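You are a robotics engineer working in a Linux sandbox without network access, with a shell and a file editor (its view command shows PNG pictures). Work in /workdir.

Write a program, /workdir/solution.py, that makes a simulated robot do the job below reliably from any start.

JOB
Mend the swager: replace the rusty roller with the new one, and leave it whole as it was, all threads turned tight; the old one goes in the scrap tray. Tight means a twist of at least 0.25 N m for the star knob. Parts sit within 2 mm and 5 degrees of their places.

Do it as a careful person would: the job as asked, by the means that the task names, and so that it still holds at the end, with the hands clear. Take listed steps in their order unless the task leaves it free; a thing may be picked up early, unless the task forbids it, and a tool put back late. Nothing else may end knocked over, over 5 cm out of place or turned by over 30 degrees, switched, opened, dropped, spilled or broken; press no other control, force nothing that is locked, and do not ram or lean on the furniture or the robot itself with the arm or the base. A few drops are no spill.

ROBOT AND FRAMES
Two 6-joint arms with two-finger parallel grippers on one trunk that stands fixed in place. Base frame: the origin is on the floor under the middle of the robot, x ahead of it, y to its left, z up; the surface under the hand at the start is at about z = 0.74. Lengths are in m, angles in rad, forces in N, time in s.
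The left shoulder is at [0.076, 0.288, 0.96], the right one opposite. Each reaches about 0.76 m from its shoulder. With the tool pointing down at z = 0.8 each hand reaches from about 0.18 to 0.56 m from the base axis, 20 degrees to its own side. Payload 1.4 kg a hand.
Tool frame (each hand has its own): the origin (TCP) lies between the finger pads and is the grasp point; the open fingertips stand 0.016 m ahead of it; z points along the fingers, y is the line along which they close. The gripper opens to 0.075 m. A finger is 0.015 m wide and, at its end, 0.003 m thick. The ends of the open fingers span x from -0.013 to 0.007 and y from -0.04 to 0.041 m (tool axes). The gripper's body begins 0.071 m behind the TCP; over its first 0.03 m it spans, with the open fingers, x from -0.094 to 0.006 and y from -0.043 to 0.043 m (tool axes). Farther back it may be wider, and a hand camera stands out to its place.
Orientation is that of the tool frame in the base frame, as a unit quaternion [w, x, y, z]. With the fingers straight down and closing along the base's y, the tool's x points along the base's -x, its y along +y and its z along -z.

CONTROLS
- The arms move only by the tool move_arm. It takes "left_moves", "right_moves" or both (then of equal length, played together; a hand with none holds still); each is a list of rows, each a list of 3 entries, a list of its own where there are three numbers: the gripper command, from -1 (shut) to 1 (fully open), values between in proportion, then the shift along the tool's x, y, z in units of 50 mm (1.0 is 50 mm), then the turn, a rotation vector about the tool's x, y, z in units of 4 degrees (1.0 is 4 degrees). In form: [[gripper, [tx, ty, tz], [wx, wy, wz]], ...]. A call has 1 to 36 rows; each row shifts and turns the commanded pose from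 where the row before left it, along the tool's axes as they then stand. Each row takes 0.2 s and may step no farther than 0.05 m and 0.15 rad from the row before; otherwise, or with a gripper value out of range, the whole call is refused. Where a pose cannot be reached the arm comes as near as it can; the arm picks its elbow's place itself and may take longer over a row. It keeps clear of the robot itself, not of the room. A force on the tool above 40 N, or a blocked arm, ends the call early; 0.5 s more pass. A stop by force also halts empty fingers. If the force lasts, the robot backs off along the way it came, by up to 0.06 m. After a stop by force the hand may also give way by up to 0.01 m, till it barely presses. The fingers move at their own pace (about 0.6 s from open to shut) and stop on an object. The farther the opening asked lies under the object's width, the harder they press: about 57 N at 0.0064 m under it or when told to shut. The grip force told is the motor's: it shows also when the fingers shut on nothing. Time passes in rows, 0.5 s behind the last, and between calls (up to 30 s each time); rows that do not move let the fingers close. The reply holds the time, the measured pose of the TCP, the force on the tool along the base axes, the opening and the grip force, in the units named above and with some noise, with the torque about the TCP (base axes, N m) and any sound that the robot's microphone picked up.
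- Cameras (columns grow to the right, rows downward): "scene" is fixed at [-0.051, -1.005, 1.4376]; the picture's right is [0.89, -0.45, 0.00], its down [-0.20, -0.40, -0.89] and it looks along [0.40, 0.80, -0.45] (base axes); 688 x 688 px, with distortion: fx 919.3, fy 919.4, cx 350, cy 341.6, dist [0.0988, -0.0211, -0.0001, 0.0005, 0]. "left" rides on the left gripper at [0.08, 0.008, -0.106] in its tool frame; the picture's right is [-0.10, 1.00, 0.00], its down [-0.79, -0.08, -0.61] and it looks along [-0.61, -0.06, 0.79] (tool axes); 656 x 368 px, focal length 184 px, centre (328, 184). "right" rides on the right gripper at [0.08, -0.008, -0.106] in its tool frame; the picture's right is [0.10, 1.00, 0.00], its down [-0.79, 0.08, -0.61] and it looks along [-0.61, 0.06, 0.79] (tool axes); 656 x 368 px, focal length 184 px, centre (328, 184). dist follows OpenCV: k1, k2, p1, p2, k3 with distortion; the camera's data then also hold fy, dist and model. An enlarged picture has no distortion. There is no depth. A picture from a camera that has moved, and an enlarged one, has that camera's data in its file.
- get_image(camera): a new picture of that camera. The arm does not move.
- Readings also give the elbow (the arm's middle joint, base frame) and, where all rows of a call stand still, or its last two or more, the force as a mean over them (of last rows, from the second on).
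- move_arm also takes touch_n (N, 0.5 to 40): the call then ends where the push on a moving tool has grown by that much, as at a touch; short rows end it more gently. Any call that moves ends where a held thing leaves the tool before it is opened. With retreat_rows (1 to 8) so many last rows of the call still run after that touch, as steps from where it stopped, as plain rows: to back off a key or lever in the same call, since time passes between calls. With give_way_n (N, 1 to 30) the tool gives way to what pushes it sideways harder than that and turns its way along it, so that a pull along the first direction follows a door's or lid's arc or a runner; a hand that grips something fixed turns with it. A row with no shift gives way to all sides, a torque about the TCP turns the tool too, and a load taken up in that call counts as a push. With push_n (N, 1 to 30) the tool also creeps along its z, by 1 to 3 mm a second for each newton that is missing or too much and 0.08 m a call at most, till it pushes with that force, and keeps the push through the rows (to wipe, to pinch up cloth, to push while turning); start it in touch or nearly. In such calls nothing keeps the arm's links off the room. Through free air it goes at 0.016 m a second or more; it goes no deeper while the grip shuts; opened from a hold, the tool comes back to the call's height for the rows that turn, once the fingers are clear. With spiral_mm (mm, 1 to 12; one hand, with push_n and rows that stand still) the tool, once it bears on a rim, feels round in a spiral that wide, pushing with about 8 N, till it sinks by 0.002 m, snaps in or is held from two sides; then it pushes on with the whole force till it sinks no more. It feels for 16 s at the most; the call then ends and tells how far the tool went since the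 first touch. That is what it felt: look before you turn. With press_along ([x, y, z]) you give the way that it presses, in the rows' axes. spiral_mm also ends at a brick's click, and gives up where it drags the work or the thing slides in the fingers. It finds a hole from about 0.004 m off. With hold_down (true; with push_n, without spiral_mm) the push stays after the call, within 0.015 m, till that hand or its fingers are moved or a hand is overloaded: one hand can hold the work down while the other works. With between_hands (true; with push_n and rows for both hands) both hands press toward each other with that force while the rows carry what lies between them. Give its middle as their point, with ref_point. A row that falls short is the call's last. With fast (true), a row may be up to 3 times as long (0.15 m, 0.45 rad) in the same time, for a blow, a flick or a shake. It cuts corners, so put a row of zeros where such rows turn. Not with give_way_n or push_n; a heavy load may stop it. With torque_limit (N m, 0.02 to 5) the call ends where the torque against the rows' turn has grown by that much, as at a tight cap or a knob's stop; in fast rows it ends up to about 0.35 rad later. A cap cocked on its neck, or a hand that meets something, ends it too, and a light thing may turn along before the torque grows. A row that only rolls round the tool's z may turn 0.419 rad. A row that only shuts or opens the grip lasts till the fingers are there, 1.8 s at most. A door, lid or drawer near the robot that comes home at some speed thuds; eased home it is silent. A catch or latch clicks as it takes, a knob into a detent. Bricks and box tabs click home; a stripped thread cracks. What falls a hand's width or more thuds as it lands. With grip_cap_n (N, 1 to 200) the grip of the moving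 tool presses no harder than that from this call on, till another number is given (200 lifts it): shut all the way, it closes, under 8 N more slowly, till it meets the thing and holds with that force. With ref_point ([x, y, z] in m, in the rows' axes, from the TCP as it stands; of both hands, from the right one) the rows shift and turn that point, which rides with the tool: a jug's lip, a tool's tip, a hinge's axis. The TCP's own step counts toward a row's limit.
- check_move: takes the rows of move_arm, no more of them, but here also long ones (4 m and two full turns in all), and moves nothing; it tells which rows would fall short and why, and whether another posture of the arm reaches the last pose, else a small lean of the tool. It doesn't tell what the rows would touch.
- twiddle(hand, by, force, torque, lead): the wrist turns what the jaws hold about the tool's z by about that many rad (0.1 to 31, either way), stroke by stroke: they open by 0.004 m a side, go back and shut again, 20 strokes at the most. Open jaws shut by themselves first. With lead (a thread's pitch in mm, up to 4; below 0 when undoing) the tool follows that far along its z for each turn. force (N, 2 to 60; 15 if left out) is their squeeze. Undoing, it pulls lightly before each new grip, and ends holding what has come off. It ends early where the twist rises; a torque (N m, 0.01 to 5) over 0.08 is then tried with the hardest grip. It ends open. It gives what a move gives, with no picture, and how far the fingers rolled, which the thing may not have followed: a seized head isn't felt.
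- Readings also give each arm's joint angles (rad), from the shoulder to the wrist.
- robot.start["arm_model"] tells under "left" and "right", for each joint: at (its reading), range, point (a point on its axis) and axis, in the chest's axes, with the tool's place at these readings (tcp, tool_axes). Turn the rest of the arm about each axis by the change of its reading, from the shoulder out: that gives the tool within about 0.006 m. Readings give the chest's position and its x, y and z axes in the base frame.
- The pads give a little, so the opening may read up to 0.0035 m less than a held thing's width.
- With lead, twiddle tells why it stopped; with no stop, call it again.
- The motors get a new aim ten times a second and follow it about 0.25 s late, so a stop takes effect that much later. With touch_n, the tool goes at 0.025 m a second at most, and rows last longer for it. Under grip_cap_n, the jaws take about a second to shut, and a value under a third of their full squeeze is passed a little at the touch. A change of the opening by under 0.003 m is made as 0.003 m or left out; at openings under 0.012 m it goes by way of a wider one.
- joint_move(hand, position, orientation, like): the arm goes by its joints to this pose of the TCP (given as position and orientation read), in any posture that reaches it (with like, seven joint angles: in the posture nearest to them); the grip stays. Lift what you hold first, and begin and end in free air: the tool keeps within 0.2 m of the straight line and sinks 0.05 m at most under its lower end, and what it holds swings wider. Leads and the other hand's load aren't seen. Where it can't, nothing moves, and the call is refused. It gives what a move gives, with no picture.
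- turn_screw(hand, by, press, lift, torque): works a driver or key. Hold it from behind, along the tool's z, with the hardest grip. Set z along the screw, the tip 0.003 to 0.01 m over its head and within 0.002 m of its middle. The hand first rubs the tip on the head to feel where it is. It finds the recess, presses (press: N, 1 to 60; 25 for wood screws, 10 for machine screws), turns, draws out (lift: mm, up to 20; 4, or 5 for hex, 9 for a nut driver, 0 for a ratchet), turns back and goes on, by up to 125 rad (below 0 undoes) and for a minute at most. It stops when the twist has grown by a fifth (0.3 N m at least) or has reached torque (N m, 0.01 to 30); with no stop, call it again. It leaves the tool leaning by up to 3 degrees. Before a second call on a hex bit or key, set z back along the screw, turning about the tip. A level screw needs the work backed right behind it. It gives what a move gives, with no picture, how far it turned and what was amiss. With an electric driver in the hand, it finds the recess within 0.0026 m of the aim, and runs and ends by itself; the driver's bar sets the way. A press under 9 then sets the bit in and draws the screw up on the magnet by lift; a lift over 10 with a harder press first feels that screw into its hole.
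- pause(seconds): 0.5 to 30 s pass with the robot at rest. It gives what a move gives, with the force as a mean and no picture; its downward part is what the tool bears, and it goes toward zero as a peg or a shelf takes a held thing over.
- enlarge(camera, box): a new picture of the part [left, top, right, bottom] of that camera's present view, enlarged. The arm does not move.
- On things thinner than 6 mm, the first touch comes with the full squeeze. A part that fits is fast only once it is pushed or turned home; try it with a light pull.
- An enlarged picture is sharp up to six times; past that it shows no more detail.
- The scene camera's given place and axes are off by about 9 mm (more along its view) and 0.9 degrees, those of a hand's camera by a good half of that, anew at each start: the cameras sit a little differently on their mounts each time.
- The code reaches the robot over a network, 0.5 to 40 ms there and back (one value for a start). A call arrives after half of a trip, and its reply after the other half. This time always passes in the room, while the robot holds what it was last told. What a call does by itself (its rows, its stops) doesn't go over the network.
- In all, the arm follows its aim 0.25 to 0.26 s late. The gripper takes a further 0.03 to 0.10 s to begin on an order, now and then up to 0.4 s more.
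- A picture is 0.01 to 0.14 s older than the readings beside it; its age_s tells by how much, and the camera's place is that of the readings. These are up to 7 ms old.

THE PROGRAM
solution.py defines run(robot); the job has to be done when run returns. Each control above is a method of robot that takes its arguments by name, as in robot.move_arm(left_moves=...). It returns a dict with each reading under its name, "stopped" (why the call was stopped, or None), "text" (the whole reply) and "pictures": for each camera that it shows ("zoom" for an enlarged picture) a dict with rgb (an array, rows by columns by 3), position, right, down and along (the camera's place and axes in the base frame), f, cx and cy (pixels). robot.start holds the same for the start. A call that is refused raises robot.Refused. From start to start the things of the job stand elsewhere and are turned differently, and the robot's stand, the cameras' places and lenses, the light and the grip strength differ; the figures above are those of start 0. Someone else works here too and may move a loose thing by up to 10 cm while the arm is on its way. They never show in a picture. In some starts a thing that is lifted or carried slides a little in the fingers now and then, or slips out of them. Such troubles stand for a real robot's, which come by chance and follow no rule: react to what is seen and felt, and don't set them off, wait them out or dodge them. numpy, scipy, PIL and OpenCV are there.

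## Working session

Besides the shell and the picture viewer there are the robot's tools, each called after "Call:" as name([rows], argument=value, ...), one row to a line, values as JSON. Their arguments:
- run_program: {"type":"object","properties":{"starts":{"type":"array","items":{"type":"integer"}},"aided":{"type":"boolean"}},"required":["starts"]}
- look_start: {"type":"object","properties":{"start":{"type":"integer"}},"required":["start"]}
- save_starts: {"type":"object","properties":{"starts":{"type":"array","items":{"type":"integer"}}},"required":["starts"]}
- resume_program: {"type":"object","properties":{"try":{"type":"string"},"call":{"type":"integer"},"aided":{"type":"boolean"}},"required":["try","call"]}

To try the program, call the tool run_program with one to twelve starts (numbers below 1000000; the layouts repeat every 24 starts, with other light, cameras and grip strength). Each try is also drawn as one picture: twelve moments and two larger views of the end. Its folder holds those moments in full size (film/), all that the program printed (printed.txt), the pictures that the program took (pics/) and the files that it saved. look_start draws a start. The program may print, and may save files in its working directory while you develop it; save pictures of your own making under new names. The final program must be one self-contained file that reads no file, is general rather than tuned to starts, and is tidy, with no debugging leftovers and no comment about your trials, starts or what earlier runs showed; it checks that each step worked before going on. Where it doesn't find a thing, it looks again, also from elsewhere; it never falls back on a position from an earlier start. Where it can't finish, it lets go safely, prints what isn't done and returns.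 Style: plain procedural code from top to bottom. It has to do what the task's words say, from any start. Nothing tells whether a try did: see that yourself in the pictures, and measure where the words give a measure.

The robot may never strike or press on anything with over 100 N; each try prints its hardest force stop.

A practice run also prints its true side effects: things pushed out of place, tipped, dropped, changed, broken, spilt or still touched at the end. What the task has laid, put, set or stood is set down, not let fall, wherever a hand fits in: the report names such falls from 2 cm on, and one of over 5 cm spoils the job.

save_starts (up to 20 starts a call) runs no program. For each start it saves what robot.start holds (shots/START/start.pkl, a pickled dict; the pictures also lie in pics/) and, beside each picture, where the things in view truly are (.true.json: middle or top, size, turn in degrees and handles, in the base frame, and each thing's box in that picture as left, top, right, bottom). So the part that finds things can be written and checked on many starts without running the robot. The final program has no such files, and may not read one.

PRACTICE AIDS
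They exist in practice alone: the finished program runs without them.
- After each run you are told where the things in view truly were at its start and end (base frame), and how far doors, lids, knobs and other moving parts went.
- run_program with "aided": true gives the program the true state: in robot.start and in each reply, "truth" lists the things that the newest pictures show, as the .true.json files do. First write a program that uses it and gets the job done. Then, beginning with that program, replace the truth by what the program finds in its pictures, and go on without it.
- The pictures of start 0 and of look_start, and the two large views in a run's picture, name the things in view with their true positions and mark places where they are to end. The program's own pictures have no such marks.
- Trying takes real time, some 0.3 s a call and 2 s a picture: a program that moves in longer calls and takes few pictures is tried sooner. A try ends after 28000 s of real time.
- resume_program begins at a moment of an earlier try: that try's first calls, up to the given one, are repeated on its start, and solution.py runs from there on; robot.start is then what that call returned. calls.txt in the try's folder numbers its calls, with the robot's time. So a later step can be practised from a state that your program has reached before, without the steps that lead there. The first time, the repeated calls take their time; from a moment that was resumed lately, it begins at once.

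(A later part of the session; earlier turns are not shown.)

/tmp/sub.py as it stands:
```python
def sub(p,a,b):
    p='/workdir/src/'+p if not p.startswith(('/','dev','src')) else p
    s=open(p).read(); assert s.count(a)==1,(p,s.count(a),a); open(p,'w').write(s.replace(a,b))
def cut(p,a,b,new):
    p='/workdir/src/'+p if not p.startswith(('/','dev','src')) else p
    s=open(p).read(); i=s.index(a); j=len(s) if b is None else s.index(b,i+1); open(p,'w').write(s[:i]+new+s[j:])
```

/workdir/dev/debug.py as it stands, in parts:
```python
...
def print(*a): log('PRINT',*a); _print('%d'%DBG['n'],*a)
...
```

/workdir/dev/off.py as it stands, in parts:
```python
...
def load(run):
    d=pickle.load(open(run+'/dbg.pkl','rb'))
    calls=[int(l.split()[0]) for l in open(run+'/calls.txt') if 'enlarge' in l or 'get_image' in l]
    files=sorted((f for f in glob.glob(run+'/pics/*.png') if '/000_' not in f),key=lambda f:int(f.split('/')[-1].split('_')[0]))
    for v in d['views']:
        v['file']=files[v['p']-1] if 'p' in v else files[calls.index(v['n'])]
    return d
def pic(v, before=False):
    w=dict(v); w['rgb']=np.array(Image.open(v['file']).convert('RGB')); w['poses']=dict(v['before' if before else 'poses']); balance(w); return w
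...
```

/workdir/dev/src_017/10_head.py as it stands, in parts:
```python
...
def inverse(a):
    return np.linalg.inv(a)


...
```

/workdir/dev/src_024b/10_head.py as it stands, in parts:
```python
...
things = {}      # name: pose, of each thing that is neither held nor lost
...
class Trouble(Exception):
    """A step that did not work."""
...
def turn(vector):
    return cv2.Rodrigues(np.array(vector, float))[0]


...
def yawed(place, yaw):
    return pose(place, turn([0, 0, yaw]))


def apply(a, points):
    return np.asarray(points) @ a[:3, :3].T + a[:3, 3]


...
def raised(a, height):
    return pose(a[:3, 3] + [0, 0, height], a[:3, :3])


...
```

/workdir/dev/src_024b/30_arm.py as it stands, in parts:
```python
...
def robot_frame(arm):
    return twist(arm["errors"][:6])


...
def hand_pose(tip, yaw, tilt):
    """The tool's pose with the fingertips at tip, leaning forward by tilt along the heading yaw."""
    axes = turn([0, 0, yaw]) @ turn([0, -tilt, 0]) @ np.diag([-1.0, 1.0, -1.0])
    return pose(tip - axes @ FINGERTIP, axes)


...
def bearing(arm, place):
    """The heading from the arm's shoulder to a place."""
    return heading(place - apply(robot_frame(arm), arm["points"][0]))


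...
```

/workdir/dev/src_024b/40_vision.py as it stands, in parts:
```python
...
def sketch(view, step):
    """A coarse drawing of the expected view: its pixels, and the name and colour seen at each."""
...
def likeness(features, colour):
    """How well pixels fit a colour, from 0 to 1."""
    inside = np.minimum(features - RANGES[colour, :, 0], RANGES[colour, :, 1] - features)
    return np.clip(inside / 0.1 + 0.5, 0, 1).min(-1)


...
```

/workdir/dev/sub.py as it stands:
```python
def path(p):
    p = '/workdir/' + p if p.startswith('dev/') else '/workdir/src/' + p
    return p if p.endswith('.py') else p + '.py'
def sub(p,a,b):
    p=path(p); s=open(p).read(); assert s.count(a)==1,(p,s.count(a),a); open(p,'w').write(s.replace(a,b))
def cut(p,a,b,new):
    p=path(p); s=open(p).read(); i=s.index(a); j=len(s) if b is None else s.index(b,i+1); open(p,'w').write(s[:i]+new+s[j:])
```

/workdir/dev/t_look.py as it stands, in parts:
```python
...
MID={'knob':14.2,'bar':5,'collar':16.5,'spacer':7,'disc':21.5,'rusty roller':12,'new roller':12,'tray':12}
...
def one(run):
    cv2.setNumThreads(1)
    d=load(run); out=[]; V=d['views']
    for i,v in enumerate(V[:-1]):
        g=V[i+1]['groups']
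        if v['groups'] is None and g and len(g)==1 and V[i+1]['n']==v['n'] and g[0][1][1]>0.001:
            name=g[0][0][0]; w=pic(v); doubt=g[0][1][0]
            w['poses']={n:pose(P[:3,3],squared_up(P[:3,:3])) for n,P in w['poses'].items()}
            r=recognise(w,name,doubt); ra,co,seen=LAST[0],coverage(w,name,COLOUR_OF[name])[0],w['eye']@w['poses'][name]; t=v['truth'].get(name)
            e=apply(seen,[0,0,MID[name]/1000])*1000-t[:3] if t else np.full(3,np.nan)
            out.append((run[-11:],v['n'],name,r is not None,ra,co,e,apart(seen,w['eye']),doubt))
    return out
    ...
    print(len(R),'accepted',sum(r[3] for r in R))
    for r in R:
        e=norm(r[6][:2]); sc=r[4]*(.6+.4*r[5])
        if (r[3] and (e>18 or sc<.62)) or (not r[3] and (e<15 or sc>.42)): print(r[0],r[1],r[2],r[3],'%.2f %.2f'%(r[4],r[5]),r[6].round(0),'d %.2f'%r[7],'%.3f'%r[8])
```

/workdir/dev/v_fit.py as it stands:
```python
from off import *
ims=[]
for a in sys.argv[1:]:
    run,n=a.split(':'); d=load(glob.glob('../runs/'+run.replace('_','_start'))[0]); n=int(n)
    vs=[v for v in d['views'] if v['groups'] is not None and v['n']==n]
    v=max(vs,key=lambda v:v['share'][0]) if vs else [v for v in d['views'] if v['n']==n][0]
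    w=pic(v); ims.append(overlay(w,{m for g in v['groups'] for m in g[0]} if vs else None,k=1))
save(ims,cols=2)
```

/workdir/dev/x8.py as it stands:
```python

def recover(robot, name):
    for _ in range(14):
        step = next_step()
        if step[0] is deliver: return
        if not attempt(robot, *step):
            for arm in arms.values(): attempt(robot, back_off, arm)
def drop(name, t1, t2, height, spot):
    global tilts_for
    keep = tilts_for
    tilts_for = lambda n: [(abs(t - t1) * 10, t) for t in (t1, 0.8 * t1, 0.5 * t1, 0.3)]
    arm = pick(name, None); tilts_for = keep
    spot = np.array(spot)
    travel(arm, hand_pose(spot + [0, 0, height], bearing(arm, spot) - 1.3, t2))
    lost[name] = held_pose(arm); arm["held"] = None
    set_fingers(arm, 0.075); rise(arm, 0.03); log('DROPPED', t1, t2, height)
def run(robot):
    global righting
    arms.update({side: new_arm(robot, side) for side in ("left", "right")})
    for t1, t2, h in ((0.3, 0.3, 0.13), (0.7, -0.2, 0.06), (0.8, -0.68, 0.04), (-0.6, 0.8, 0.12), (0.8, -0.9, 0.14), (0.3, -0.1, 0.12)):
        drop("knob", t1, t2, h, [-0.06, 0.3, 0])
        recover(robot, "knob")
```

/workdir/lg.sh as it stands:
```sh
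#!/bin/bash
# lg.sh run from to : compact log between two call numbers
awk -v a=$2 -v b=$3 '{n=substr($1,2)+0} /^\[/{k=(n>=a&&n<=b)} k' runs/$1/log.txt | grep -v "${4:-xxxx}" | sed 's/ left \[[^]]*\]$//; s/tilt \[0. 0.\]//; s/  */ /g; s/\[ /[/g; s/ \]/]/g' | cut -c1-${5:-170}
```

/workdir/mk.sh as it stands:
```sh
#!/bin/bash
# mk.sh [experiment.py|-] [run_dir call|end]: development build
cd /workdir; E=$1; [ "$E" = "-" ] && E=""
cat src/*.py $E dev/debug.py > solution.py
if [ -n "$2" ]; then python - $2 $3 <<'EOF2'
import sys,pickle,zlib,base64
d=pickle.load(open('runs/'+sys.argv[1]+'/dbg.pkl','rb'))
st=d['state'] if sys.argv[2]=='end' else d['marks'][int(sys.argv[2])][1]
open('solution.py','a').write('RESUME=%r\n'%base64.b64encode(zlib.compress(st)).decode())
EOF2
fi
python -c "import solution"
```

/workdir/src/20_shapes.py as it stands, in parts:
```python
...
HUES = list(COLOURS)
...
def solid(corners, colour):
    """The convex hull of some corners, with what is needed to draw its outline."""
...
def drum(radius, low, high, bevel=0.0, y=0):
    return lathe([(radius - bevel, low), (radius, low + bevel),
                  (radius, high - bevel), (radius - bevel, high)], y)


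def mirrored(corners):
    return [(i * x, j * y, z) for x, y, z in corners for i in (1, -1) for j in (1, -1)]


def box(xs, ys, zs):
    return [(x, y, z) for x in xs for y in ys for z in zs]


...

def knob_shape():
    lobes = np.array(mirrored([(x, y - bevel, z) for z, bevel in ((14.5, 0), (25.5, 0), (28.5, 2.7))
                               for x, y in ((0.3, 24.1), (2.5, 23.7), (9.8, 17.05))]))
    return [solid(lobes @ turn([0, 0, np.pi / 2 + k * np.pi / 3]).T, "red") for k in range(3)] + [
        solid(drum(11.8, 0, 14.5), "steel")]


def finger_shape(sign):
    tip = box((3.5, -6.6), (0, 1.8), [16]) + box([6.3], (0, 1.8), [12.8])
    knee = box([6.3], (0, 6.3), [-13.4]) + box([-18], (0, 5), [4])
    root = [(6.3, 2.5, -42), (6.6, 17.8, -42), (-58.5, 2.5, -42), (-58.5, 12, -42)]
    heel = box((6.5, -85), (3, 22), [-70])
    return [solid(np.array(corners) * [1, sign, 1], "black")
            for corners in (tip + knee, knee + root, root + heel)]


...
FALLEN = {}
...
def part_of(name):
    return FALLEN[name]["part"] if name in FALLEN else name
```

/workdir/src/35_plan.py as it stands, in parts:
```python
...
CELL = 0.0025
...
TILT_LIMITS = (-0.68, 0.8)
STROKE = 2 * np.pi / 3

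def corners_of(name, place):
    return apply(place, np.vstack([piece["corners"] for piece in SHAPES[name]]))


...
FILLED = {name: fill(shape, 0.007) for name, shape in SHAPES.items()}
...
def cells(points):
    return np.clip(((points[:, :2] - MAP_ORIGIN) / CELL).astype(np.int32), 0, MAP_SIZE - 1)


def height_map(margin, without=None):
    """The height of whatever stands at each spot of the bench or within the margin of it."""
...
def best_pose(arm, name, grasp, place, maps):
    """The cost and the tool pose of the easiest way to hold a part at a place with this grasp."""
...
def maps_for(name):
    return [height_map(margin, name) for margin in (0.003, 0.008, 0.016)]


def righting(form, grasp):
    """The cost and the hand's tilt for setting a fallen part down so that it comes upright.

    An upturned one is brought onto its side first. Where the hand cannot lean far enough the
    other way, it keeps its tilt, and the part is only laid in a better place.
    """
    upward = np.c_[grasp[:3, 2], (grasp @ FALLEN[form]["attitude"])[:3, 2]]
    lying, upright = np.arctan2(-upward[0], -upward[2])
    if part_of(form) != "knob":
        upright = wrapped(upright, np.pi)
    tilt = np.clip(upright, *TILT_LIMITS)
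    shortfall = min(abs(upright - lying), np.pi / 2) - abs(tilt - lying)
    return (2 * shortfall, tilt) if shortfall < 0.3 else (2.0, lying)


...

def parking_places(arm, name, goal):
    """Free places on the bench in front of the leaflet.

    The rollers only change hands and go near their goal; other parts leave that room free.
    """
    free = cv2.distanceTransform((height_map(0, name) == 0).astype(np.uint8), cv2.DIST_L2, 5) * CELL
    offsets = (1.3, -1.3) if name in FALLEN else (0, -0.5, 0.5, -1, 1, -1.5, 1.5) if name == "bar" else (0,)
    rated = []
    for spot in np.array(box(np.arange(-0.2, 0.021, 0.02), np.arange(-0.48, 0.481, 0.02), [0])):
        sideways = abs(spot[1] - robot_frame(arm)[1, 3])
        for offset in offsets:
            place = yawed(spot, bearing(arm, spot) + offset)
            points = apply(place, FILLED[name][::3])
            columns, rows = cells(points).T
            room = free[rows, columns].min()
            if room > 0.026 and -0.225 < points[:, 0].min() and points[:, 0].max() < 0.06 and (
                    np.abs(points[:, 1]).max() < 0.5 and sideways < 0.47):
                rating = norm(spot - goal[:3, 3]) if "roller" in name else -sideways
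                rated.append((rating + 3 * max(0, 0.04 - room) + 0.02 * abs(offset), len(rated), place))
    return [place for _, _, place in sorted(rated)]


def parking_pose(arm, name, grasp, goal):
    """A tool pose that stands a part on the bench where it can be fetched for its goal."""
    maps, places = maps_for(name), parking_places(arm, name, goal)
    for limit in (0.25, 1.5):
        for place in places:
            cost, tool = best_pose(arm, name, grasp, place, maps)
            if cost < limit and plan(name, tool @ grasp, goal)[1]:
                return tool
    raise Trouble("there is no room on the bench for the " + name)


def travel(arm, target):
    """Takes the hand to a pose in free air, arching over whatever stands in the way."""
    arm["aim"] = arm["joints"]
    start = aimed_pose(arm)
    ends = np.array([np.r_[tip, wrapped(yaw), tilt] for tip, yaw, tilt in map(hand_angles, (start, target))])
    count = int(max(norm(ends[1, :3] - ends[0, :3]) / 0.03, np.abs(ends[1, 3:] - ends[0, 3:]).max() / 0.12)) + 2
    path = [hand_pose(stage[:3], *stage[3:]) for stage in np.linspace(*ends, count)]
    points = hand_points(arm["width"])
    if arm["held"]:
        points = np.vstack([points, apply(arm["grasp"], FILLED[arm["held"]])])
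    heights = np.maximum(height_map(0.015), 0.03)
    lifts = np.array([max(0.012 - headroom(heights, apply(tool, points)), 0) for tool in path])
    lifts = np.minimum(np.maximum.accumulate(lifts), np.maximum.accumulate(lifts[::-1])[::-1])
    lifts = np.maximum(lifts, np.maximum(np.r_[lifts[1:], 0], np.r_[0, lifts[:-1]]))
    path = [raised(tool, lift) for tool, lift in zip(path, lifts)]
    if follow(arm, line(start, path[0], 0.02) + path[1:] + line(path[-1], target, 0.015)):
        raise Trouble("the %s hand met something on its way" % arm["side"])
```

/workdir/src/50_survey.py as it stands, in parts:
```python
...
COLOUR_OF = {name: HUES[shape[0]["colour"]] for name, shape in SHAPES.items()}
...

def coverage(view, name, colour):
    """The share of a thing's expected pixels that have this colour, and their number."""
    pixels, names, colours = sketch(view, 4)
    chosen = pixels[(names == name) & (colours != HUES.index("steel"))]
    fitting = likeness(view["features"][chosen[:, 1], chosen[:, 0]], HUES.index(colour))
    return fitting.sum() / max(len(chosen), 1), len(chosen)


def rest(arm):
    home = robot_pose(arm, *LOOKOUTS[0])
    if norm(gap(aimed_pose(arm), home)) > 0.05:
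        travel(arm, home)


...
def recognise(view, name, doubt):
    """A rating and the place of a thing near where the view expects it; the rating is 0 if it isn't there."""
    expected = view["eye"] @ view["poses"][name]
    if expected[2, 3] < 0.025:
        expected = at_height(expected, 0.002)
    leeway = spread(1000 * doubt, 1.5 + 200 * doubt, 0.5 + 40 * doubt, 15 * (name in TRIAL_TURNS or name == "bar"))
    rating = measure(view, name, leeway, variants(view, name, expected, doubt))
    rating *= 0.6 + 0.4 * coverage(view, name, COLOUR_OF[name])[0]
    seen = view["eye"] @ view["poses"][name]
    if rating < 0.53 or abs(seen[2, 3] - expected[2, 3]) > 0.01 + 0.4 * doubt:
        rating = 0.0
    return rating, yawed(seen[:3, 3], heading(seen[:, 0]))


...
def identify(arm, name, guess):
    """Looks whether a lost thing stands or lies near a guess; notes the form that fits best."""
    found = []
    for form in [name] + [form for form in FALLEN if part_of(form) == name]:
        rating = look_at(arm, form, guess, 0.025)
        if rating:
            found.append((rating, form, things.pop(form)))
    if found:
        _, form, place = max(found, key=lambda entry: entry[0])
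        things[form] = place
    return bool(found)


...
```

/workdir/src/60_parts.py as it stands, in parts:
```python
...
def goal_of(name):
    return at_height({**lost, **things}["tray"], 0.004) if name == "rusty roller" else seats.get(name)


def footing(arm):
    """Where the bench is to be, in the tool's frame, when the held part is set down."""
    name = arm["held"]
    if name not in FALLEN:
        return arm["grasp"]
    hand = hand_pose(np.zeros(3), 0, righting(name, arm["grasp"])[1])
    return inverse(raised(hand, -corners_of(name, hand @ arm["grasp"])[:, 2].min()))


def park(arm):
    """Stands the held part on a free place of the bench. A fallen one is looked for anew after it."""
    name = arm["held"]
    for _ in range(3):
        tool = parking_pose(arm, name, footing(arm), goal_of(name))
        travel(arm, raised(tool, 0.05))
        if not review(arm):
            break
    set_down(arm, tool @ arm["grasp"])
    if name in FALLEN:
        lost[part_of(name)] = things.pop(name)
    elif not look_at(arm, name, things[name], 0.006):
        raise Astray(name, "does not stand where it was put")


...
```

```bash
cd /workdir && grep -h -A6 'slipped out' runs/02[1-4]*/log.txt | grep 'slipped\|look_at' | cut -c1-150 | awk '/slipped/{print; n=0; next} n++<1'; cd dev; cat > q.py <<'EOF'
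from sub import *
cut('20_shapes','def knob_shape','def finger_shape','''def knob_shape():
    plan = np.array(mirrored([(0.8, 24.15, 0), (2.5, 23.7, 0), (4.4, 22.4, 0), (9.65, 16.7, 0)]))
    lobes = np.vstack([plan * scale + [0, 0, z] for z, scale in ((12.6, 0.927), (14.4, 1), (25.5, 1), (28.5, 0.875))])
    return [solid(lobes @ turn([0, 0, np.pi / 2 + k * np.pi / 3]).T, "red") for k in range(3)] + [
        solid(drum(11.8, 0, 12.6), "steel")]


'''.replace('plan','pair'))
sub('35_plan','''    return (2 * shortfall, tilt) if shortfall < 0.3 else (2.0, lying)''','''    return (2 * shortfall, tilt) if shortfall < 0.3 else (DETOUR_COST, lying)''')
sub('35_plan','''STROKE = ''','''DETOUR_COST = 2.0
STROKE = ''')
cut('35_plan','def parking_places','def travel','''def parking_places(arm, name, goal):
    """Free places on the bench in front of the leaflet.

    The rollers only change hands and go near their goal; other parts leave that room free.
    A fallen part may rock or roll when it is let go, so it keeps away from the bench's edges.
    """
    free = cv2.distanceTransform((height_map(0, name) == 0).astype(np.uint8), cv2.DIST_L2, 5) * CELL
    offsets = (1.3, -1.3) if name in FALLEN else (0, -0.5, 0.5, -1, 1, -1.5, 1.5) if name == "bar" else (0,)
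    rated = []
    for spot in np.array(box(np.arange(-0.2, 0.021, 0.02), np.arange(-0.48, 0.481, 0.02), [0])):
        sideways = abs(spot[1] - robot_frame(arm)[1, 3])
        rating = norm(spot - goal[:3, 3]) if "roller" in name else -sideways
        if name in FALLEN:
            rating = norm(spot - [-0.08, 0.24 * arm["sign"], 0])
        for offset in offsets:
            place = yawed(spot, bearing(arm, spot) + offset)
            points = apply(place, FILLED[name][::3])
            columns, rows = cells(points).T
            room = free[rows, columns].min()
            if room > 0.026 and -0.225 < points[:, 0].min() and points[:, 0].max() < 0.06 and (
                    np.abs(points[:, 1]).max() < 0.5 and sideways < 0.47):
                rated.append((rating + 3 * max(0, 0.04 - room) + 0.02 * abs(offset), len(rated), place))
    return [place for _, _, place in sorted(rated)]


def footing(arm):
    """Where the bench is to be, in the tool's frame, when the held part is set down."""
    name = arm["held"]
    if name not in FALLEN:
        return arm["grasp"]
    hand = hand_pose(np.zeros(3), 0, righting(name, arm["grasp"])[1])
    return inverse(raised(hand, -corners_of(name, hand @ arm["grasp"])[:, 2].min()))


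def serves(name, place, goal):
    """Whether a part that is left at this place can be taken further from there."""
    if name in FALLEN:
        return place[2, 2] < 0.95 or plan(name, place)[0] < DETOUR_COST
    return plan(name, place, goal)[0] < np.inf


def parking_pose(arm, goal):
    """A tool pose that stands the held part on the bench where it can be fetched for its goal."""
    name, grasp = arm["held"], footing(arm)
    maps, places = maps_for(name), parking_places(arm, name, goal)
    for limit in (0.3 if name in FALLEN else 0.25, 1.5):
        for place in places:
            cost, tool = best_pose(arm, name, grasp, place, maps)
            if cost < limit and serves(name, tool @ arm["grasp"], goal):
                return tool
    raise Trouble("there is no room on the bench for the " + name)


'''.replace('(0.3 if name in FALLEN else 0.25, 1.5)','(0.25, 1.5)'))
cut('60_parts','def footing','def park(','')
sub('60_parts','parking_pose(arm, name, footing(arm), goal_of(name))','parking_pose(arm, goal_of(name))')
EOF
python q.py; cd ..; ./mk.sh dev/x8.py 025_start19 442 && echo ok
```

```text
[163 285s] PRINT The collar slipped out of the fingers.
[167 288s] look_at True 0.84 collar [  3.2 235.5  16.4] tilt [0. 0.] yaw 171 true [3, 230, 16, -71, 0] err [0.2 5.5 0.4]
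[386 527s] PRINT The bar slipped out of the fingers.
[390 530s] look_at True 1.00 bar [-41.4 352.1   6.2] tilt [0. 0.] yaw 21 true [-40, 348, 5, 21, 0] err [-1.4  4.1  1.2]
[247 405s] PRINT The new roller slipped out of the fingers.
[251 408s] look_at True 0.82 new roller [106.8  44.3   9.9] tilt [0. 0.] yaw 42 true [105, 43, 12, 45, 0] err [ 1.8  1.3 -2.1]
[287 426s] PRINT The disc slipped out of the fingers.
[291 430s] look_at True 0.97 disc [-76.3 218.7  20.4] tilt [0. 0.] yaw 36 true [-77, 216, 21, -57, 0] err [ 0.7  2.7 -0.6]
[203 347s] PRINT The disc slipped out of the fingers.
[207 349s] look_at True 1.00 disc [-138.4  270.7   21.8] tilt [0. 0.] yaw 2 true [-139, 269, 21, -123, 0] err [0.6 1.7 0.8]
[351 501s] PRINT The collar slipped out of the fingers.
[355 504s] look_at False 0.31 collar [-26.5 153.2  16.5] tilt [0. 0.] yaw 34 true [-27, 149, 12, -56, 90] err [0.5 4.2 4.5]
[380 544s] PRINT The bar slipped out of the fingers.
[384 547s] look_at False 0.00 bar [ 25.1 211.    5. ] tilt [0. 0.] yaw 135 true [-19, 250, 5, -46, 0] err [ 44.1 -39.    0. ]
[428 592s] PRINT The knob slipped out of the fingers.
[432 595s] look_at True 0.88 knob [-106.4  246.8   14.1] tilt [0. 0.] yaw 84 true [-108, 244, 14, -6, 0] err [1.6 2.8 0.1]
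[397 546s] PRINT The bar slipped out of the fingers.
[401 549s] look_at True 1.00 bar [-19.3 293.3   5.6] tilt [0. 0.] yaw 166 true [-17, 291, 5, -14, 0] err [-2.3  2.3  0.6]
[411 559s] PRINT The bar slipped out of the fingers.
[415 562s] look_at True 1.00 bar [-13.8 238.3   5.3] tilt [0. 0.] yaw 153 true [-13, 236, 5, -28, 0] err [-0.8  2.3  0.3]
ok
```

Call:
resume_program(try="025_start19", call=442, aided=true)

```text
start 19: the program ran to its end; ended at 729 s after 120 calls; force stops 0; side effects: none; picture: runs/027_start19/film.png
truly, at the start (base frame, m): new roller middle [0.284, 0.216, 0.752], turned 89.0 degrees; black roller middle [0.43, 0.022, 0.792], turned -90.0 degrees; beading disc middle [0.43, 0.1, 0.801], turned -90.0 degrees; ring spacer middle [0.43, 0.1, 0.83], turned -90.0 degrees; bronze collar middle [0.43, 0.178, 0.82], turned -90.0 degrees; bronze collar middle [0.43, 0.022, 0.82], turned -90.0 degrees; bridge bar middle [0.43, 0.1, 0.843], turned -90.0 degrees; star knob middle [0.43, 0.1, 0.862], turned -90.0 degrees; rusty roller middle [0.43, 0.178, 0.792], turned -90.0 degrees; scrap tray top [0.48, -0.135, 0.744], turned -63.0 degrees; scrap tray middle [0.48, -0.135, 0.752], turned -63.0 degrees
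truly, at the end (base frame, m): new roller middle [0.43, 0.178, 0.792], turned 132.0 degrees; black roller middle [0.43, 0.022, 0.792], turned -90.0 degrees; beading disc middle [0.43, 0.1, 0.801], turned -93.0 degrees; ring spacer middle [0.43, 0.1, 0.83], turned -91.0 degrees; bronze collar middle [0.43, 0.178, 0.82], turned -157.0 degrees; bronze collar middle [0.43, 0.022, 0.82], turned -90.0 degrees; bridge bar middle [0.43, 0.1, 0.843], turned -90.0 degrees; star knob middle [0.279, 0.398, 0.754], turned 35.0 degrees; rusty roller middle [0.482, -0.143, 0.756], turned -111.0 degrees; scrap tray top [0.481, -0.135, 0.744], turned -63.0 degrees; leaflet middle [0.684, 0.234, 0.873], turned -80.0 degrees; scrap tray middle [0.481, -0.135, 0.752], turned -63.0 degrees
562 EXC Astray('knob', 'slipped out of the fingers') ['drop', 'g', 'travel', 'follow', 'send']
```

```bash
cd /workdir && ./lg.sh 027_start19 442 1000 'went\|carried\|let go\|lifted\|look_at 0.00\|== search' 130 | sed 's/tilt \[.*\] yaw//' | head -130
```

```text
[445 598s] look_at 0.94 0.94 knob [-186.9 359.4 13.8] yaw 102 true [-188, 355, 14, 12, 0] err [1.1 4.4 -0.2]
[449 602s] approached left tip [-186.9 359.1 11.9] yaw -18.2 tilt 17.2 w 57.3 F [0.7 -0.8 -0.1] T [0. 0.03 -0.02]
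[452 606s] held 0.95 moved [-0.9 1.1 0.8] knob [-188. 359.7 38.5]  -18 true [-188, 356, 38, 12, 0] err [0. 3.7 0
[454 609s] ! ['heard: thud']
[455 611s] DROPPED 0.3 0.3 0.13
[458 611s] look_at 0.98 0.98 leaning knob [-43. 319. 14.7]  117 true [-45, 315, 18, -45, 55] err [2. 4. -3.3]
[460 611s] == take_off leaning knob
[463 617s] look_at 0.97 0.97 leaning knob [-45.1 321.1 15.9]  117 true [-45, 315, 18, -45, 55] err [-0.1 6.1 -2
[465 620s] approached left tip [-40.2 323.4 16.3] yaw 26.7 tilt -16.4 w 64.0 F [0. -0.8 0.3] T [0.01 -0.03 0.]
[468 623s] held 0.94 moved [0.3 0.9 -3.2] leaning knob [-47.3 319.3 36.9]  117 true [-48, 315, 37, -45, 55] err 
[474 633s] release tip [-81.2 240.2 18.8] yaw 82.1 tilt 38.5 w 47.0 F [-1.8 -0.9 6.7] T [-0.12 -0.05 -0.03]
[479 636s] look_at 0.98 0.98 knob [-82.4 237. 13.9] yaw 113 true [-81, 231, 14, 23, 0] err [-1.4 6. -0.1]
[480 636s] look_at 0.63 0.63 leaning knob [-82.8 231.2 16.6]  175 true [-81, 231, 14, 23, 0] err [-1.8 0.2 2.6]
[482 636s] look_at 0.97 0.97 upturned knob [-82.3 237. 25.5]  173 true [-81, 231, 14, 23, 0] err [-1.3 6. 11.5]
[485 641s] look_at 0.96 0.96 knob [-80.3 236.7 14.2] yaw 113 true [-81, 231, 14, 23, 0] err [0.7 5.7 0.2]
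[490 646s] approached left tip [-79.2 236.7 14.] yaw 53.5 tilt 40.2 w 57.0 F [0. -0.6 -0.5] T [0. 0.07 -0.01]
[493 649s] held 0.92 moved [-1.2 0.9 -0.3] knob [-80.5 236. 39.7]  53 true [-81, 231, 38, 23, 0] err [0.5 5. 1.7
[496 656s] DROPPED 0.7 -0.2 0.06
[498 656s] look_at 0.78 0.92 knob [-106.6 393.1 -0.4] yaw 172 true [-105, 391, 14, 142, 180] err [-1.6 2.1 -14.4]
[501 656s] look_at 0.87 0.88 upturned knob [-106.8 392.9 10.9]  -128 true [-105, 391, 14, 142, 180] err [-1.8 1.9
[501 656s] == take_off upturned knob
[504 661s] look_at 0.98 1.00 upturned knob [-107.2 393.8 11.]  -128 true [-105, 391, 14, 142, 180] err [-2.2 2.8 
[510 667s] approached left tip [-105.7 395.4 6.6] yaw -37.8 tilt -39.0 w 63.7 F [-0.5 2.2 2.8] T [-0.37 -0.19 0.08]
[513 670s] held 0.95 moved [-1.9 0.6 -0.5] upturned knob [-106.9 390.6 26.3]  -128 true [-106, 389, 29, 142, 18
[519 681s] release tip [-79.7 240.3 20.] yaw 82.4 tilt 46.2 w 47.0 F [0.3 -0.4 2.4] T [0.02 0.02 0.02]
[526 685s] look_at 0.91 0.92 lying knob [-81.7 234.9 20.1]  173 true [-79, 229, 21, -97, 90] err [-2.7 5.9 -0.9
[527 685s] == take_off lying knob
[530 692s] look_at 0.88 0.88 lying knob [-82.4 234.8 17.]  172 true [-79, 229, 21, -97, 90] err [-3.4 5.8 -4.]
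[534 696s] approached left tip [-81.6 240.6 12.7] yaw 82.2 tilt -38.9 w 64.0 F [0.9 0.7 0.9] T [0.01 0.01 -0.01]
[537 699s] held 0.83 moved [-0.8 0.9 -1.4] lying knob [-82.3 233.4 41.]  172 true [-80, 230, 44, 36, 90] err [-
[543 708s] release tip [-80.6 241.6 22.1] yaw 82.1 tilt 46.6 w 47.0 F [-1.1 -1.1 3.8] T [0.01 0.01 0.]
[548 712s] look_at 0.98 0.98 knob [-83. 235.3 14.3] yaw 113 true [-80, 231, 14, 83, 0] err [-3. 4.3 0.3]
[549 712s] look_at 0.60 0.60 leaning knob [-83.4 231.4 16.7]  174 true [-80, 231, 14, 83, 0] err [-3.4 0.4 2.7]
[551 712s] look_at 0.84 0.84 upturned knob [-82.9 235.6 25.6]  172 true [-80, 231, 14, 83, 0] err [-2.9 4.6 11.6]
[554 720s] look_at 0.99 0.99 knob [-81.4 232.3 13.8] yaw 113 true [-80, 231, 14, 83, 0] err [-1.4 1.3 -0.2]
[558 724s] approached left tip [-80.7 232.4 13.4] yaw -66.8 tilt 45.7 w 57.0 F [0.7 1.4 -0.8] T [0.02 0. 0.02]
[561 727s] held 0.79 moved [0.7 1.7 0.8] knob [-80.3 231.5 39.7]  -67 true [-79, 231, 39, 83, 0] err [-1.3 0.5 
[562 729s] ! stopped in row 8 (left hand): the held thing left the tool; the commanded pose is now the []
[562 729s] Traceback (most recent call last):
 File "solution.py", line 1744, in run
 try: _run(Spy(robot))
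 ~~~~^^^^^^^^^^^^
 File "solution.py", line 1674, in run
 drop("knob", t1, t2, h, [-0.06, 0.3, 0])
 ~~~~^^^^^^^^^^^^^^^^^^^^^^^^^^^^^^^^^^^^
 File "solution.py", line 1667, in drop
 travel(arm, hand_pose(spot + [0, 0, height], bearing(arm, spot) - 1.3, t2))
 ~~~~~~^^^^^^^^^^^^^^^^^^^^^^^^^^^^^^^^^^^^^^^^^^^^^^^^^^^^^^^^^^^^^^^^^^^^^
 File "solution.py", line 1757, in g
 r=f(*a,**k)
 File "solution.py", line 712, in travel
 if follow(arm, line(start, path[0], 0.02) + path[1:] + line(path[-1], target, 0.015)):
 ~~~~~~^^^^^^^^^^^^^^^^^^^^^^^^^^^^^^^^^^^^^^^^^^^^^^^^^^^^^^^^^^^^^^^^^^^^^^^^^^^^
 File "solution.py", line 431, in follow
 return send(arm, rows + still(arm), **options)
 File "solution.py", line 403, in send
 raise Astray(name, "slipped out of the fingers")
<run_path>.Astray: ('knob', 'slipped out of the fingers')

[562 729s] PRINT EXC Astray('knob', 'slipped out of the fingers') ['drop', 'g', 'travel', 'follow', 'send']
[562 729s] real time 132 cpu 16
```

```bash
cd /workdir/dev && cat > q.py <<'EOF'
from sub import *
cut('50_survey','def coverage(','def rest(','''def coverage(view, name, colour):
    """The share of a thing's painted pixels that have a colour, and their number.

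    Where the thing should show bare steel, the colour counts against it.
    """
    pixels, names, colours = sketch(view, 4)
    chosen, painted = pixels[names == name], colours[names == name] != HUES.index("steel")
    fitting = likeness(view["features"][chosen[:, 1], chosen[:, 0]], HUES.index(colour))
    return max(fitting @ np.where(painted, 1, -1), 0) / max(painted.sum(), 1), painted.sum()


''')
sub('50_survey','''            found.append((rating, form, things.pop(form)))
''','''            place = things.pop(form)
            found.append((rating / (1 + (place[2, 3] / 0.025) ** 2), form, place))
''')
sub('dev/t_look.py',"r=recognise(w,name,doubt);","r=recognise(w,name,doubt)[0] or None;")
sub('dev/t_look.py',"e=apply(seen,[0,0,MID[name]/1000])*1000","e=apply(seen@(FALLEN[name]['attitude'] if name in FALLEN else np.eye(4)),[0,0,MID[part_of(name)]/1000])*1000")
sub('dev/t_look.py',"v['truth'].get(name)","v['truth'].get(part_of(name))")
sub('dev/t_look.py',"    for r in R:\n","    for n in sorted({r[2] for r in R}): a=np.array([r[4:6] for r in R if r[2]==n and r[3]]+[[1,1]]); print('%-14s'%n,len(a),np.percentile(a,[5,50],axis=0).T.ravel())\n    for r in R:\n")
EOF
python q.py; python t_look.py ../runs/024* ; cat > q.py <<'EOF'
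from off import *
for run in ('026','027'):
  d=load('../runs/%s_start19'%run); V=d['views']
  for i,v in enumerate(V[:-1]):
    g=V[i+1]['groups']
    if v['groups'] is None and g and g[0][0][0]=='knob' and g[0][1][0]>.02:
        out=[]
        for f in ('knob','leaning knob','lying knob','upturned knob'):
            w=pic(v); w['poses'][f]=w['poses'].pop('knob'); r,P=recognise(w,f,.025); out.append('%.2f'%(r/(1+(P[2,3]/.025)**2)))
        print(run,v['n'],v['truth']['knob'][-1],out)
EOF
python q.py
```

```text
262 accepted 170
bar            23 [0.99 1.   0.96 0.98]
collar         17 [1.   1.   0.86 0.89]
disc           17 [0.82 0.96 0.95 0.98]
knob           39 [0.79 0.97 0.84 0.99]
new roller     20 [0.89 0.94 0.97 0.99]
rusty roller   18 [0.94 1.   0.93 0.96]
spacer         19 [0.87 1.   0.99 1.  ]
tray           25 [0.72 0.89 0.97 0.98]
024_start17 20 new roller True 0.95 0.99 [-20.  12.  -3.] d 0.41 0.025
024_start18 202 spacer True 0.55 0.99 [-63. -82.   8.] d 0.13 0.025
024_start19 355 collar False 0.32 0.86 [-10.   1.  33.] d 0.07 0.025
024_start19 366 collar False 0.36 0.88 [-10.  -0.  16.] d 0.21 0.025
024_start19 370 collar False 0.00 0.68 [ 0. -6.  4.] d 0.48 0.025
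024_start19 374 collar False 0.22 0.69 [-8.  6.  5.] d 0.13 0.025
024_start19 384 collar False 0.27 0.74 [ 4. -6.  2.] d 0.38 0.025
024_start19 386 collar False 0.27 0.64 [-6.  3.  4.] d 0.27 0.025
024_start19 388 collar False 0.25 0.72 [ 4. -7.  2.] d 0.38 0.025
024_start19 392 collar False 0.27 0.62 [-4.  1.  5.] d 0.28 0.025
024_start19 398 collar False 0.39 0.87 [-10.  -1.  16.] d 0.22 0.025
024_start19 402 collar False 0.00 0.70 [-1. -6.  4.] d 0.48 0.025
024_start19 406 collar False 0.22 0.70 [-8.  8.  7.] d 0.13 0.025
024_start19 416 collar False 0.30 0.75 [ 5. -8.  3.] d 0.38 0.025
024_start19 420 collar False 0.24 0.74 [ 5. -8.  3.] d 0.38 0.025
024_start19 424 collar False 0.35 0.65 [-7.  4.  4.] d 0.27 0.025
024_start19 430 collar False 0.39 0.86 [-9.  0. 13.] d 0.21 0.025
024_start19 434 collar False 0.00 0.66 [ 0. -7.  4.] d 0.48 0.025
024_start19 438 collar False 0.30 0.74 [ 1. 10.  6.] d 0.13 0.025
024_start19 448 collar False 0.32 0.74 [ 5. -7.  3.] d 0.39 0.025
024_start19 450 collar False 0.30 0.62 [-5.  2.  6.] d 0.28 0.025
024_start19 452 collar False 0.29 0.76 [ 6. -6.  2.] d 0.39 0.025
024_start19 456 collar False 0.28 0.61 [-5.  1.  5.] d 0.28 0.025
024_start19 462 collar False 0.47 0.88 [-10.  -1.  16.] d 0.21 0.025
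024_start19 466 collar False 0.00 0.70 [ 1. -6.  4.] d 0.48 0.025
024_start19 470 collar False 0.23 0.71 [-7.  6.  3.] d 0.13 0.025
024_start19 480 collar False 0.34 0.73 [ 6. -8.  3.] d 0.38 0.025
024_start19 484 collar False 0.35 0.73 [ 5. -7.  3.] d 0.38 0.025
024_start19 488 collar False 0.27 0.66 [-8.  5.  5.] d 0.27 0.025
024_start19 494 collar False 0.38 0.86 [-9.  0. 14.] d 0.21 0.025
024_start19 498 collar False 0.00 0.69 [-2. -5.  4.] d 0.48 0.025
024_start19 502 collar False 0.24 0.70 [-8.  6.  4.] d 0.13 0.025
024_start19 512 collar False 0.28 0.74 [ 4. -9.  3.] d 0.38 0.025
024_start19 516 collar False 0.32 0.74 [ 4. -8.  3.] d 0.38 0.025
024_start19 526 collar False 0.34 0.88 [-10.  -1.  15.] d 0.22 0.025
024_start19 530 collar False 0.00 0.69 [-1. -6.  4.] d 0.48 0.025
024_start19 534 collar False 0.21 0.75 [-6.  6.  5.] d 0.13 0.025
024_start19 544 collar False 0.30 0.76 [ 6. -7.  2.] d 0.38 0.025
024_start19 546 collar False 0.34 0.64 [-6.  3.  3.] d 0.28 0.025
024_start19 548 collar False 0.30 0.75 [ 5. -9.  4.] d 0.38 0.025
024_start19 552 collar False 0.30 0.65 [-7.  4.  5.] d 0.28 0.025
024_start19 558 collar False 0.37 0.86 [-10.  -0.  15.] d 0.21 0.025
024_start19 562 collar False 0.00 0.69 [ 1. -5.  4.] d 0.48 0.025
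024_start19 566 collar False 0.21 0.75 [-6.  5.  5.] d 0.13 0.025
024_start19 576 collar False 0.31 0.74 [ 5. -7.  2.] d 0.38 0.025
024_start19 578 collar False 0.27 0.62 [-4.  1.  5.] d 0.28 0.025
024_start19 580 collar False 0.24 0.74 [ 5. -6.  2.] d 0.38 0.025
024_start19 584 collar False 0.26 0.64 [-7.  3.  5.] d 0.28 0.025
024_start19 590 collar False 0.41 0.86 [-10.  -1.  16.] d 0.21 0.025
024_start19 594 collar False 0.00 0.72 [-1. -6.  4.] d 0.48 0.025
024_start19 598 collar False 0.26 0.69 [-8.  7.  5.] d 0.13 0.025
024_start19 608 collar False 0.25 0.76 [ 7. -5.  2.] d 0.39 0.025
024_start19 610 collar False 0.34 0.63 [-5.  1.  5.] d 0.28 0.025
024_start19 612 collar False 0.28 0.77 [ 7. -5.  2.] d 0.38 0.025
024_start19 622 collar False 0.46 0.86 [-10.  -0.  15.] d 0.22 0.025
024_start19 626 collar False 0.00 0.66 [-1. -6.  4.] d 0.48 0.025
024_start19 630 collar False 0.25 0.70 [4. 4. 7.] d 0.14 0.025
024_start19 640 collar False 0.33 0.73 [ 6. -4.  2.] d 0.39 0.025
024_start19 642 collar False 0.30 0.62 [-5.  2.  5.] d 0.28 0.025
024_start19 644 collar False 0.32 0.73 [ 6. -5.  3.] d 0.38 0.025
024_start19 654 collar False 0.40 0.85 [-10.  -0.  15.] d 0.21 0.025
024_start19 658 collar False 0.00 0.70 [ 0. -6.  4.] d 0.48 0.025
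024_start19 662 collar False 0.22 0.70 [-8.  5.  2.] d 0.13 0.025
024_start19 672 collar False 0.34 0.76 [ 6. -8.  3.] d 0.38 0.025
024_start19 676 collar False 0.33 0.76 [ 5. -8.  3.] d 0.38 0.025
024_start19 680 collar False 0.23 0.61 [-4.  1.  4.] d 0.28 0.025
024_start19 686 collar False 0.45 0.87 [-11.  -1.  17.] d 0.21 0.025
024_start19 690 collar False 0.00 0.70 [-1. -6.  4.] d 0.48 0.025
024_start19 694 collar False 0.17 0.76 [-6.  4.  7.] d 0.13 0.025
024_start19 704 collar False 0.29 0.75 [ 6. -6.  2.] d 0.39 0.025
024_start23 388 bar True 0.98 0.98 [-13. -14.  -1.] d 0.70 0.025
/024_start9 16 tray True 0.87 0.99 [ 20. -13. -12.] d 0.30 0.025
/024_start9 588 tray True 0.81 0.95 [ 19. -11. -14.] d 0.30 0.025
/024_start9 589 rusty roller True 0.98 0.96 [ 13. -14.  -7.] d 0.30 0.025
026 458 180 ['0.00', '0.00', '0.00', '0.63']
026 484 90 ['0.00', '0.53', '0.88', '0.00']
026 506 90 ['0.00', '0.00', '0.74', '0.00']
026 528 90 ['0.00', '0.55', '0.75', '0.00']
026 551 90 ['0.00', '0.00', '0.90', '0.00']
026 574 90 ['0.00', '0.53', '0.82', '0.00']
026 597 90 ['0.00', '0.57', '0.93', '0.00']
027 457 55 ['0.00', '0.96', '0.00', '0.00']
027 479 0 ['0.98', '0.00', '0.00', '0.67']
027 498 180 ['0.58', '0.00', '0.00', '0.84']
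027 524 90 ['0.00', '0.00', '0.88', '0.00']
027 548 0 ['0.98', '0.00', '0.00', '0.61']
```

```bash
cd /workdir && ./lg.sh 024_start18 196 215 '' 150; cd dev; python v_fit.py 024_18:201 024_18:202
```

```text
[196 332s] approached left tip [-0.1 0.1 73.8] yaw -44.8 tilt 34.4 w 55.9 F [-0.5 -0.6 0.1] T [0. 0.01 0.02]
[199 337s] held 0.75 moved [0.4 -0.2 -0.3] disc [1.1 1.2 152.6] tilt [-0.4 0.1] yaw -45 true [0, 0, 151, -90, 0] err [1.1 1.2 1.6]
[199 337s] lifted, sag [1.2 1.4 -8.] F [-0.1 -0.4 -3.1]
[200 341s] carried left sag [1.5 0.7 1.]
[202 341s] look_at True 0.62 spacer [-178.4 294.3 12.8] yaw 11 true [-115, 378, 7, -111, 0] err [-63.4 -83.7 5.8]
[202 341s] REVIEW changed
[203 345s] carried left sag [-2.3 -3. 7.6]
[205 345s] held 0.85 moved [0.4 -0.3 -0.2] disc [-162.3 -63.8 79.] tilt [1.3 -0.1] yaw -79 true [-161, -60, 76, -124, 1] err [-1.3 -3.8 3.]
[208 348s] release tip [-159.6 -60.9 36.1] yaw -78.4 tilt 34.3 w 38.4 F [0. 0.8 -1.6] T [-0.05 0.01 0.01]
[211 352s] let go, lag [-1.6 2.8 -9.9]
[212 352s] look_at True 0.79 disc [-160. -62.2 24.] yaw -78 true [-160, -58, 21, -124, 0] err [-0. -4.2 3.]
[212 352s] == deliver rusty roller
[213 358s] went left sag [-2.5 -0.3 3.2]
[214 362s] went right sag [-0.4 1. 3.8]
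[215 362s] sight right 0.94/315 innov [1.7 -1.4 -0.6 -0.4 0.1 -0.1] rest [0.1 0.2 -0.2]
```

View /tmp/a.png

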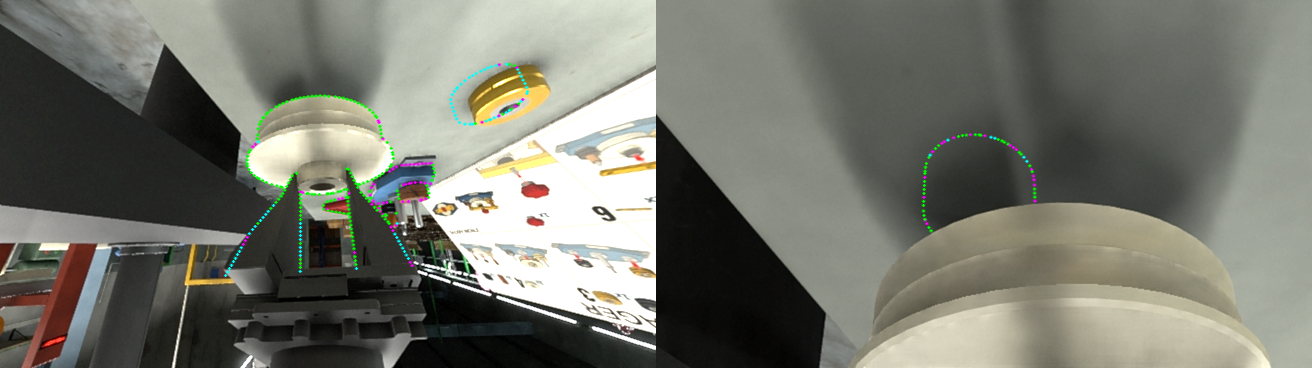

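```bash
cd /workdir && grep -h 'look_at.* spacer' runs/02[1-4]*/log.txt | awk '{print $4,$5}' | sort | uniq -c | awk '{printf "%s:%s x%s  ",$2,$3,$1}'; echo; grep -B1 'REVIEW' runs/02[1-4]*/log.txt | grep look_at | cut -c1-170; grep -h -A4 '== search' runs/02[1-4]*/log.txt | grep 'look_at.*spacer' | cut -c1-150
```

```text
False:0.00 x1  False:0.06 x2  False:0.19 x1  False:0.21 x1  False:0.26 x1  False:0.37 x1  False:0.46 x1  True:0.62 x1  True:0.83 x1  True:0.86 x1  True:0.91 x1  True:0.99 x8  True:1.00 x39  
runs/022_start3/log.txt-[243 395s] look_at False 0.07 rusty roller [ -48.9 -242.7   12. ] tilt [0. 0.] yaw 34 true [-102, -159, 12, -121, 0] err [ 53.1 -83.7   0. ]
runs/022_start3/log.txt-[304 460s] look_at True 0.98 disc [-44.  261.3  21.9] tilt [0. 0.] yaw 30 true [-42, 262, 21, -112, 0] err [-2.  -0.7  0.9]
runs/023_start10/log.txt-[231 378s] look_at True 0.63 disc [ 13.9 203.2  13.7] tilt [0. 0.] yaw 146 true [1, 216, 21, -57, 0] err [ 12.9 -12.8  -7.3]
runs/024_start18/log.txt-[202 341s] look_at True 0.62 spacer [-178.4  294.3   12.8] tilt [0. 0.] yaw 11 true [-115, 378, 7, -111, 0] err [-63.4 -83.7   5.8]
runs/024_start18/log.txt-[309 464s] look_at True 0.91 spacer [-116.6  378.2    9. ] tilt [0. 0.] yaw 3 true [-115, 378, 7, -111, 0] err [-1.6  0.2  2. ]
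```

```bash
cd /workdir/dev && cat > q.py <<'EOF'
from sub import *
sub('50_survey','''    if rating < 0.53 or abs(''','''    least = 0.72 if COLOUR_OF[name] == "dark" else 0.53  # a shadow can pass for a dark thing
    if rating < least or abs(''')
EOF
python q.py; cd ..; ./mk.sh - && echo ok
```

```text
ok
```

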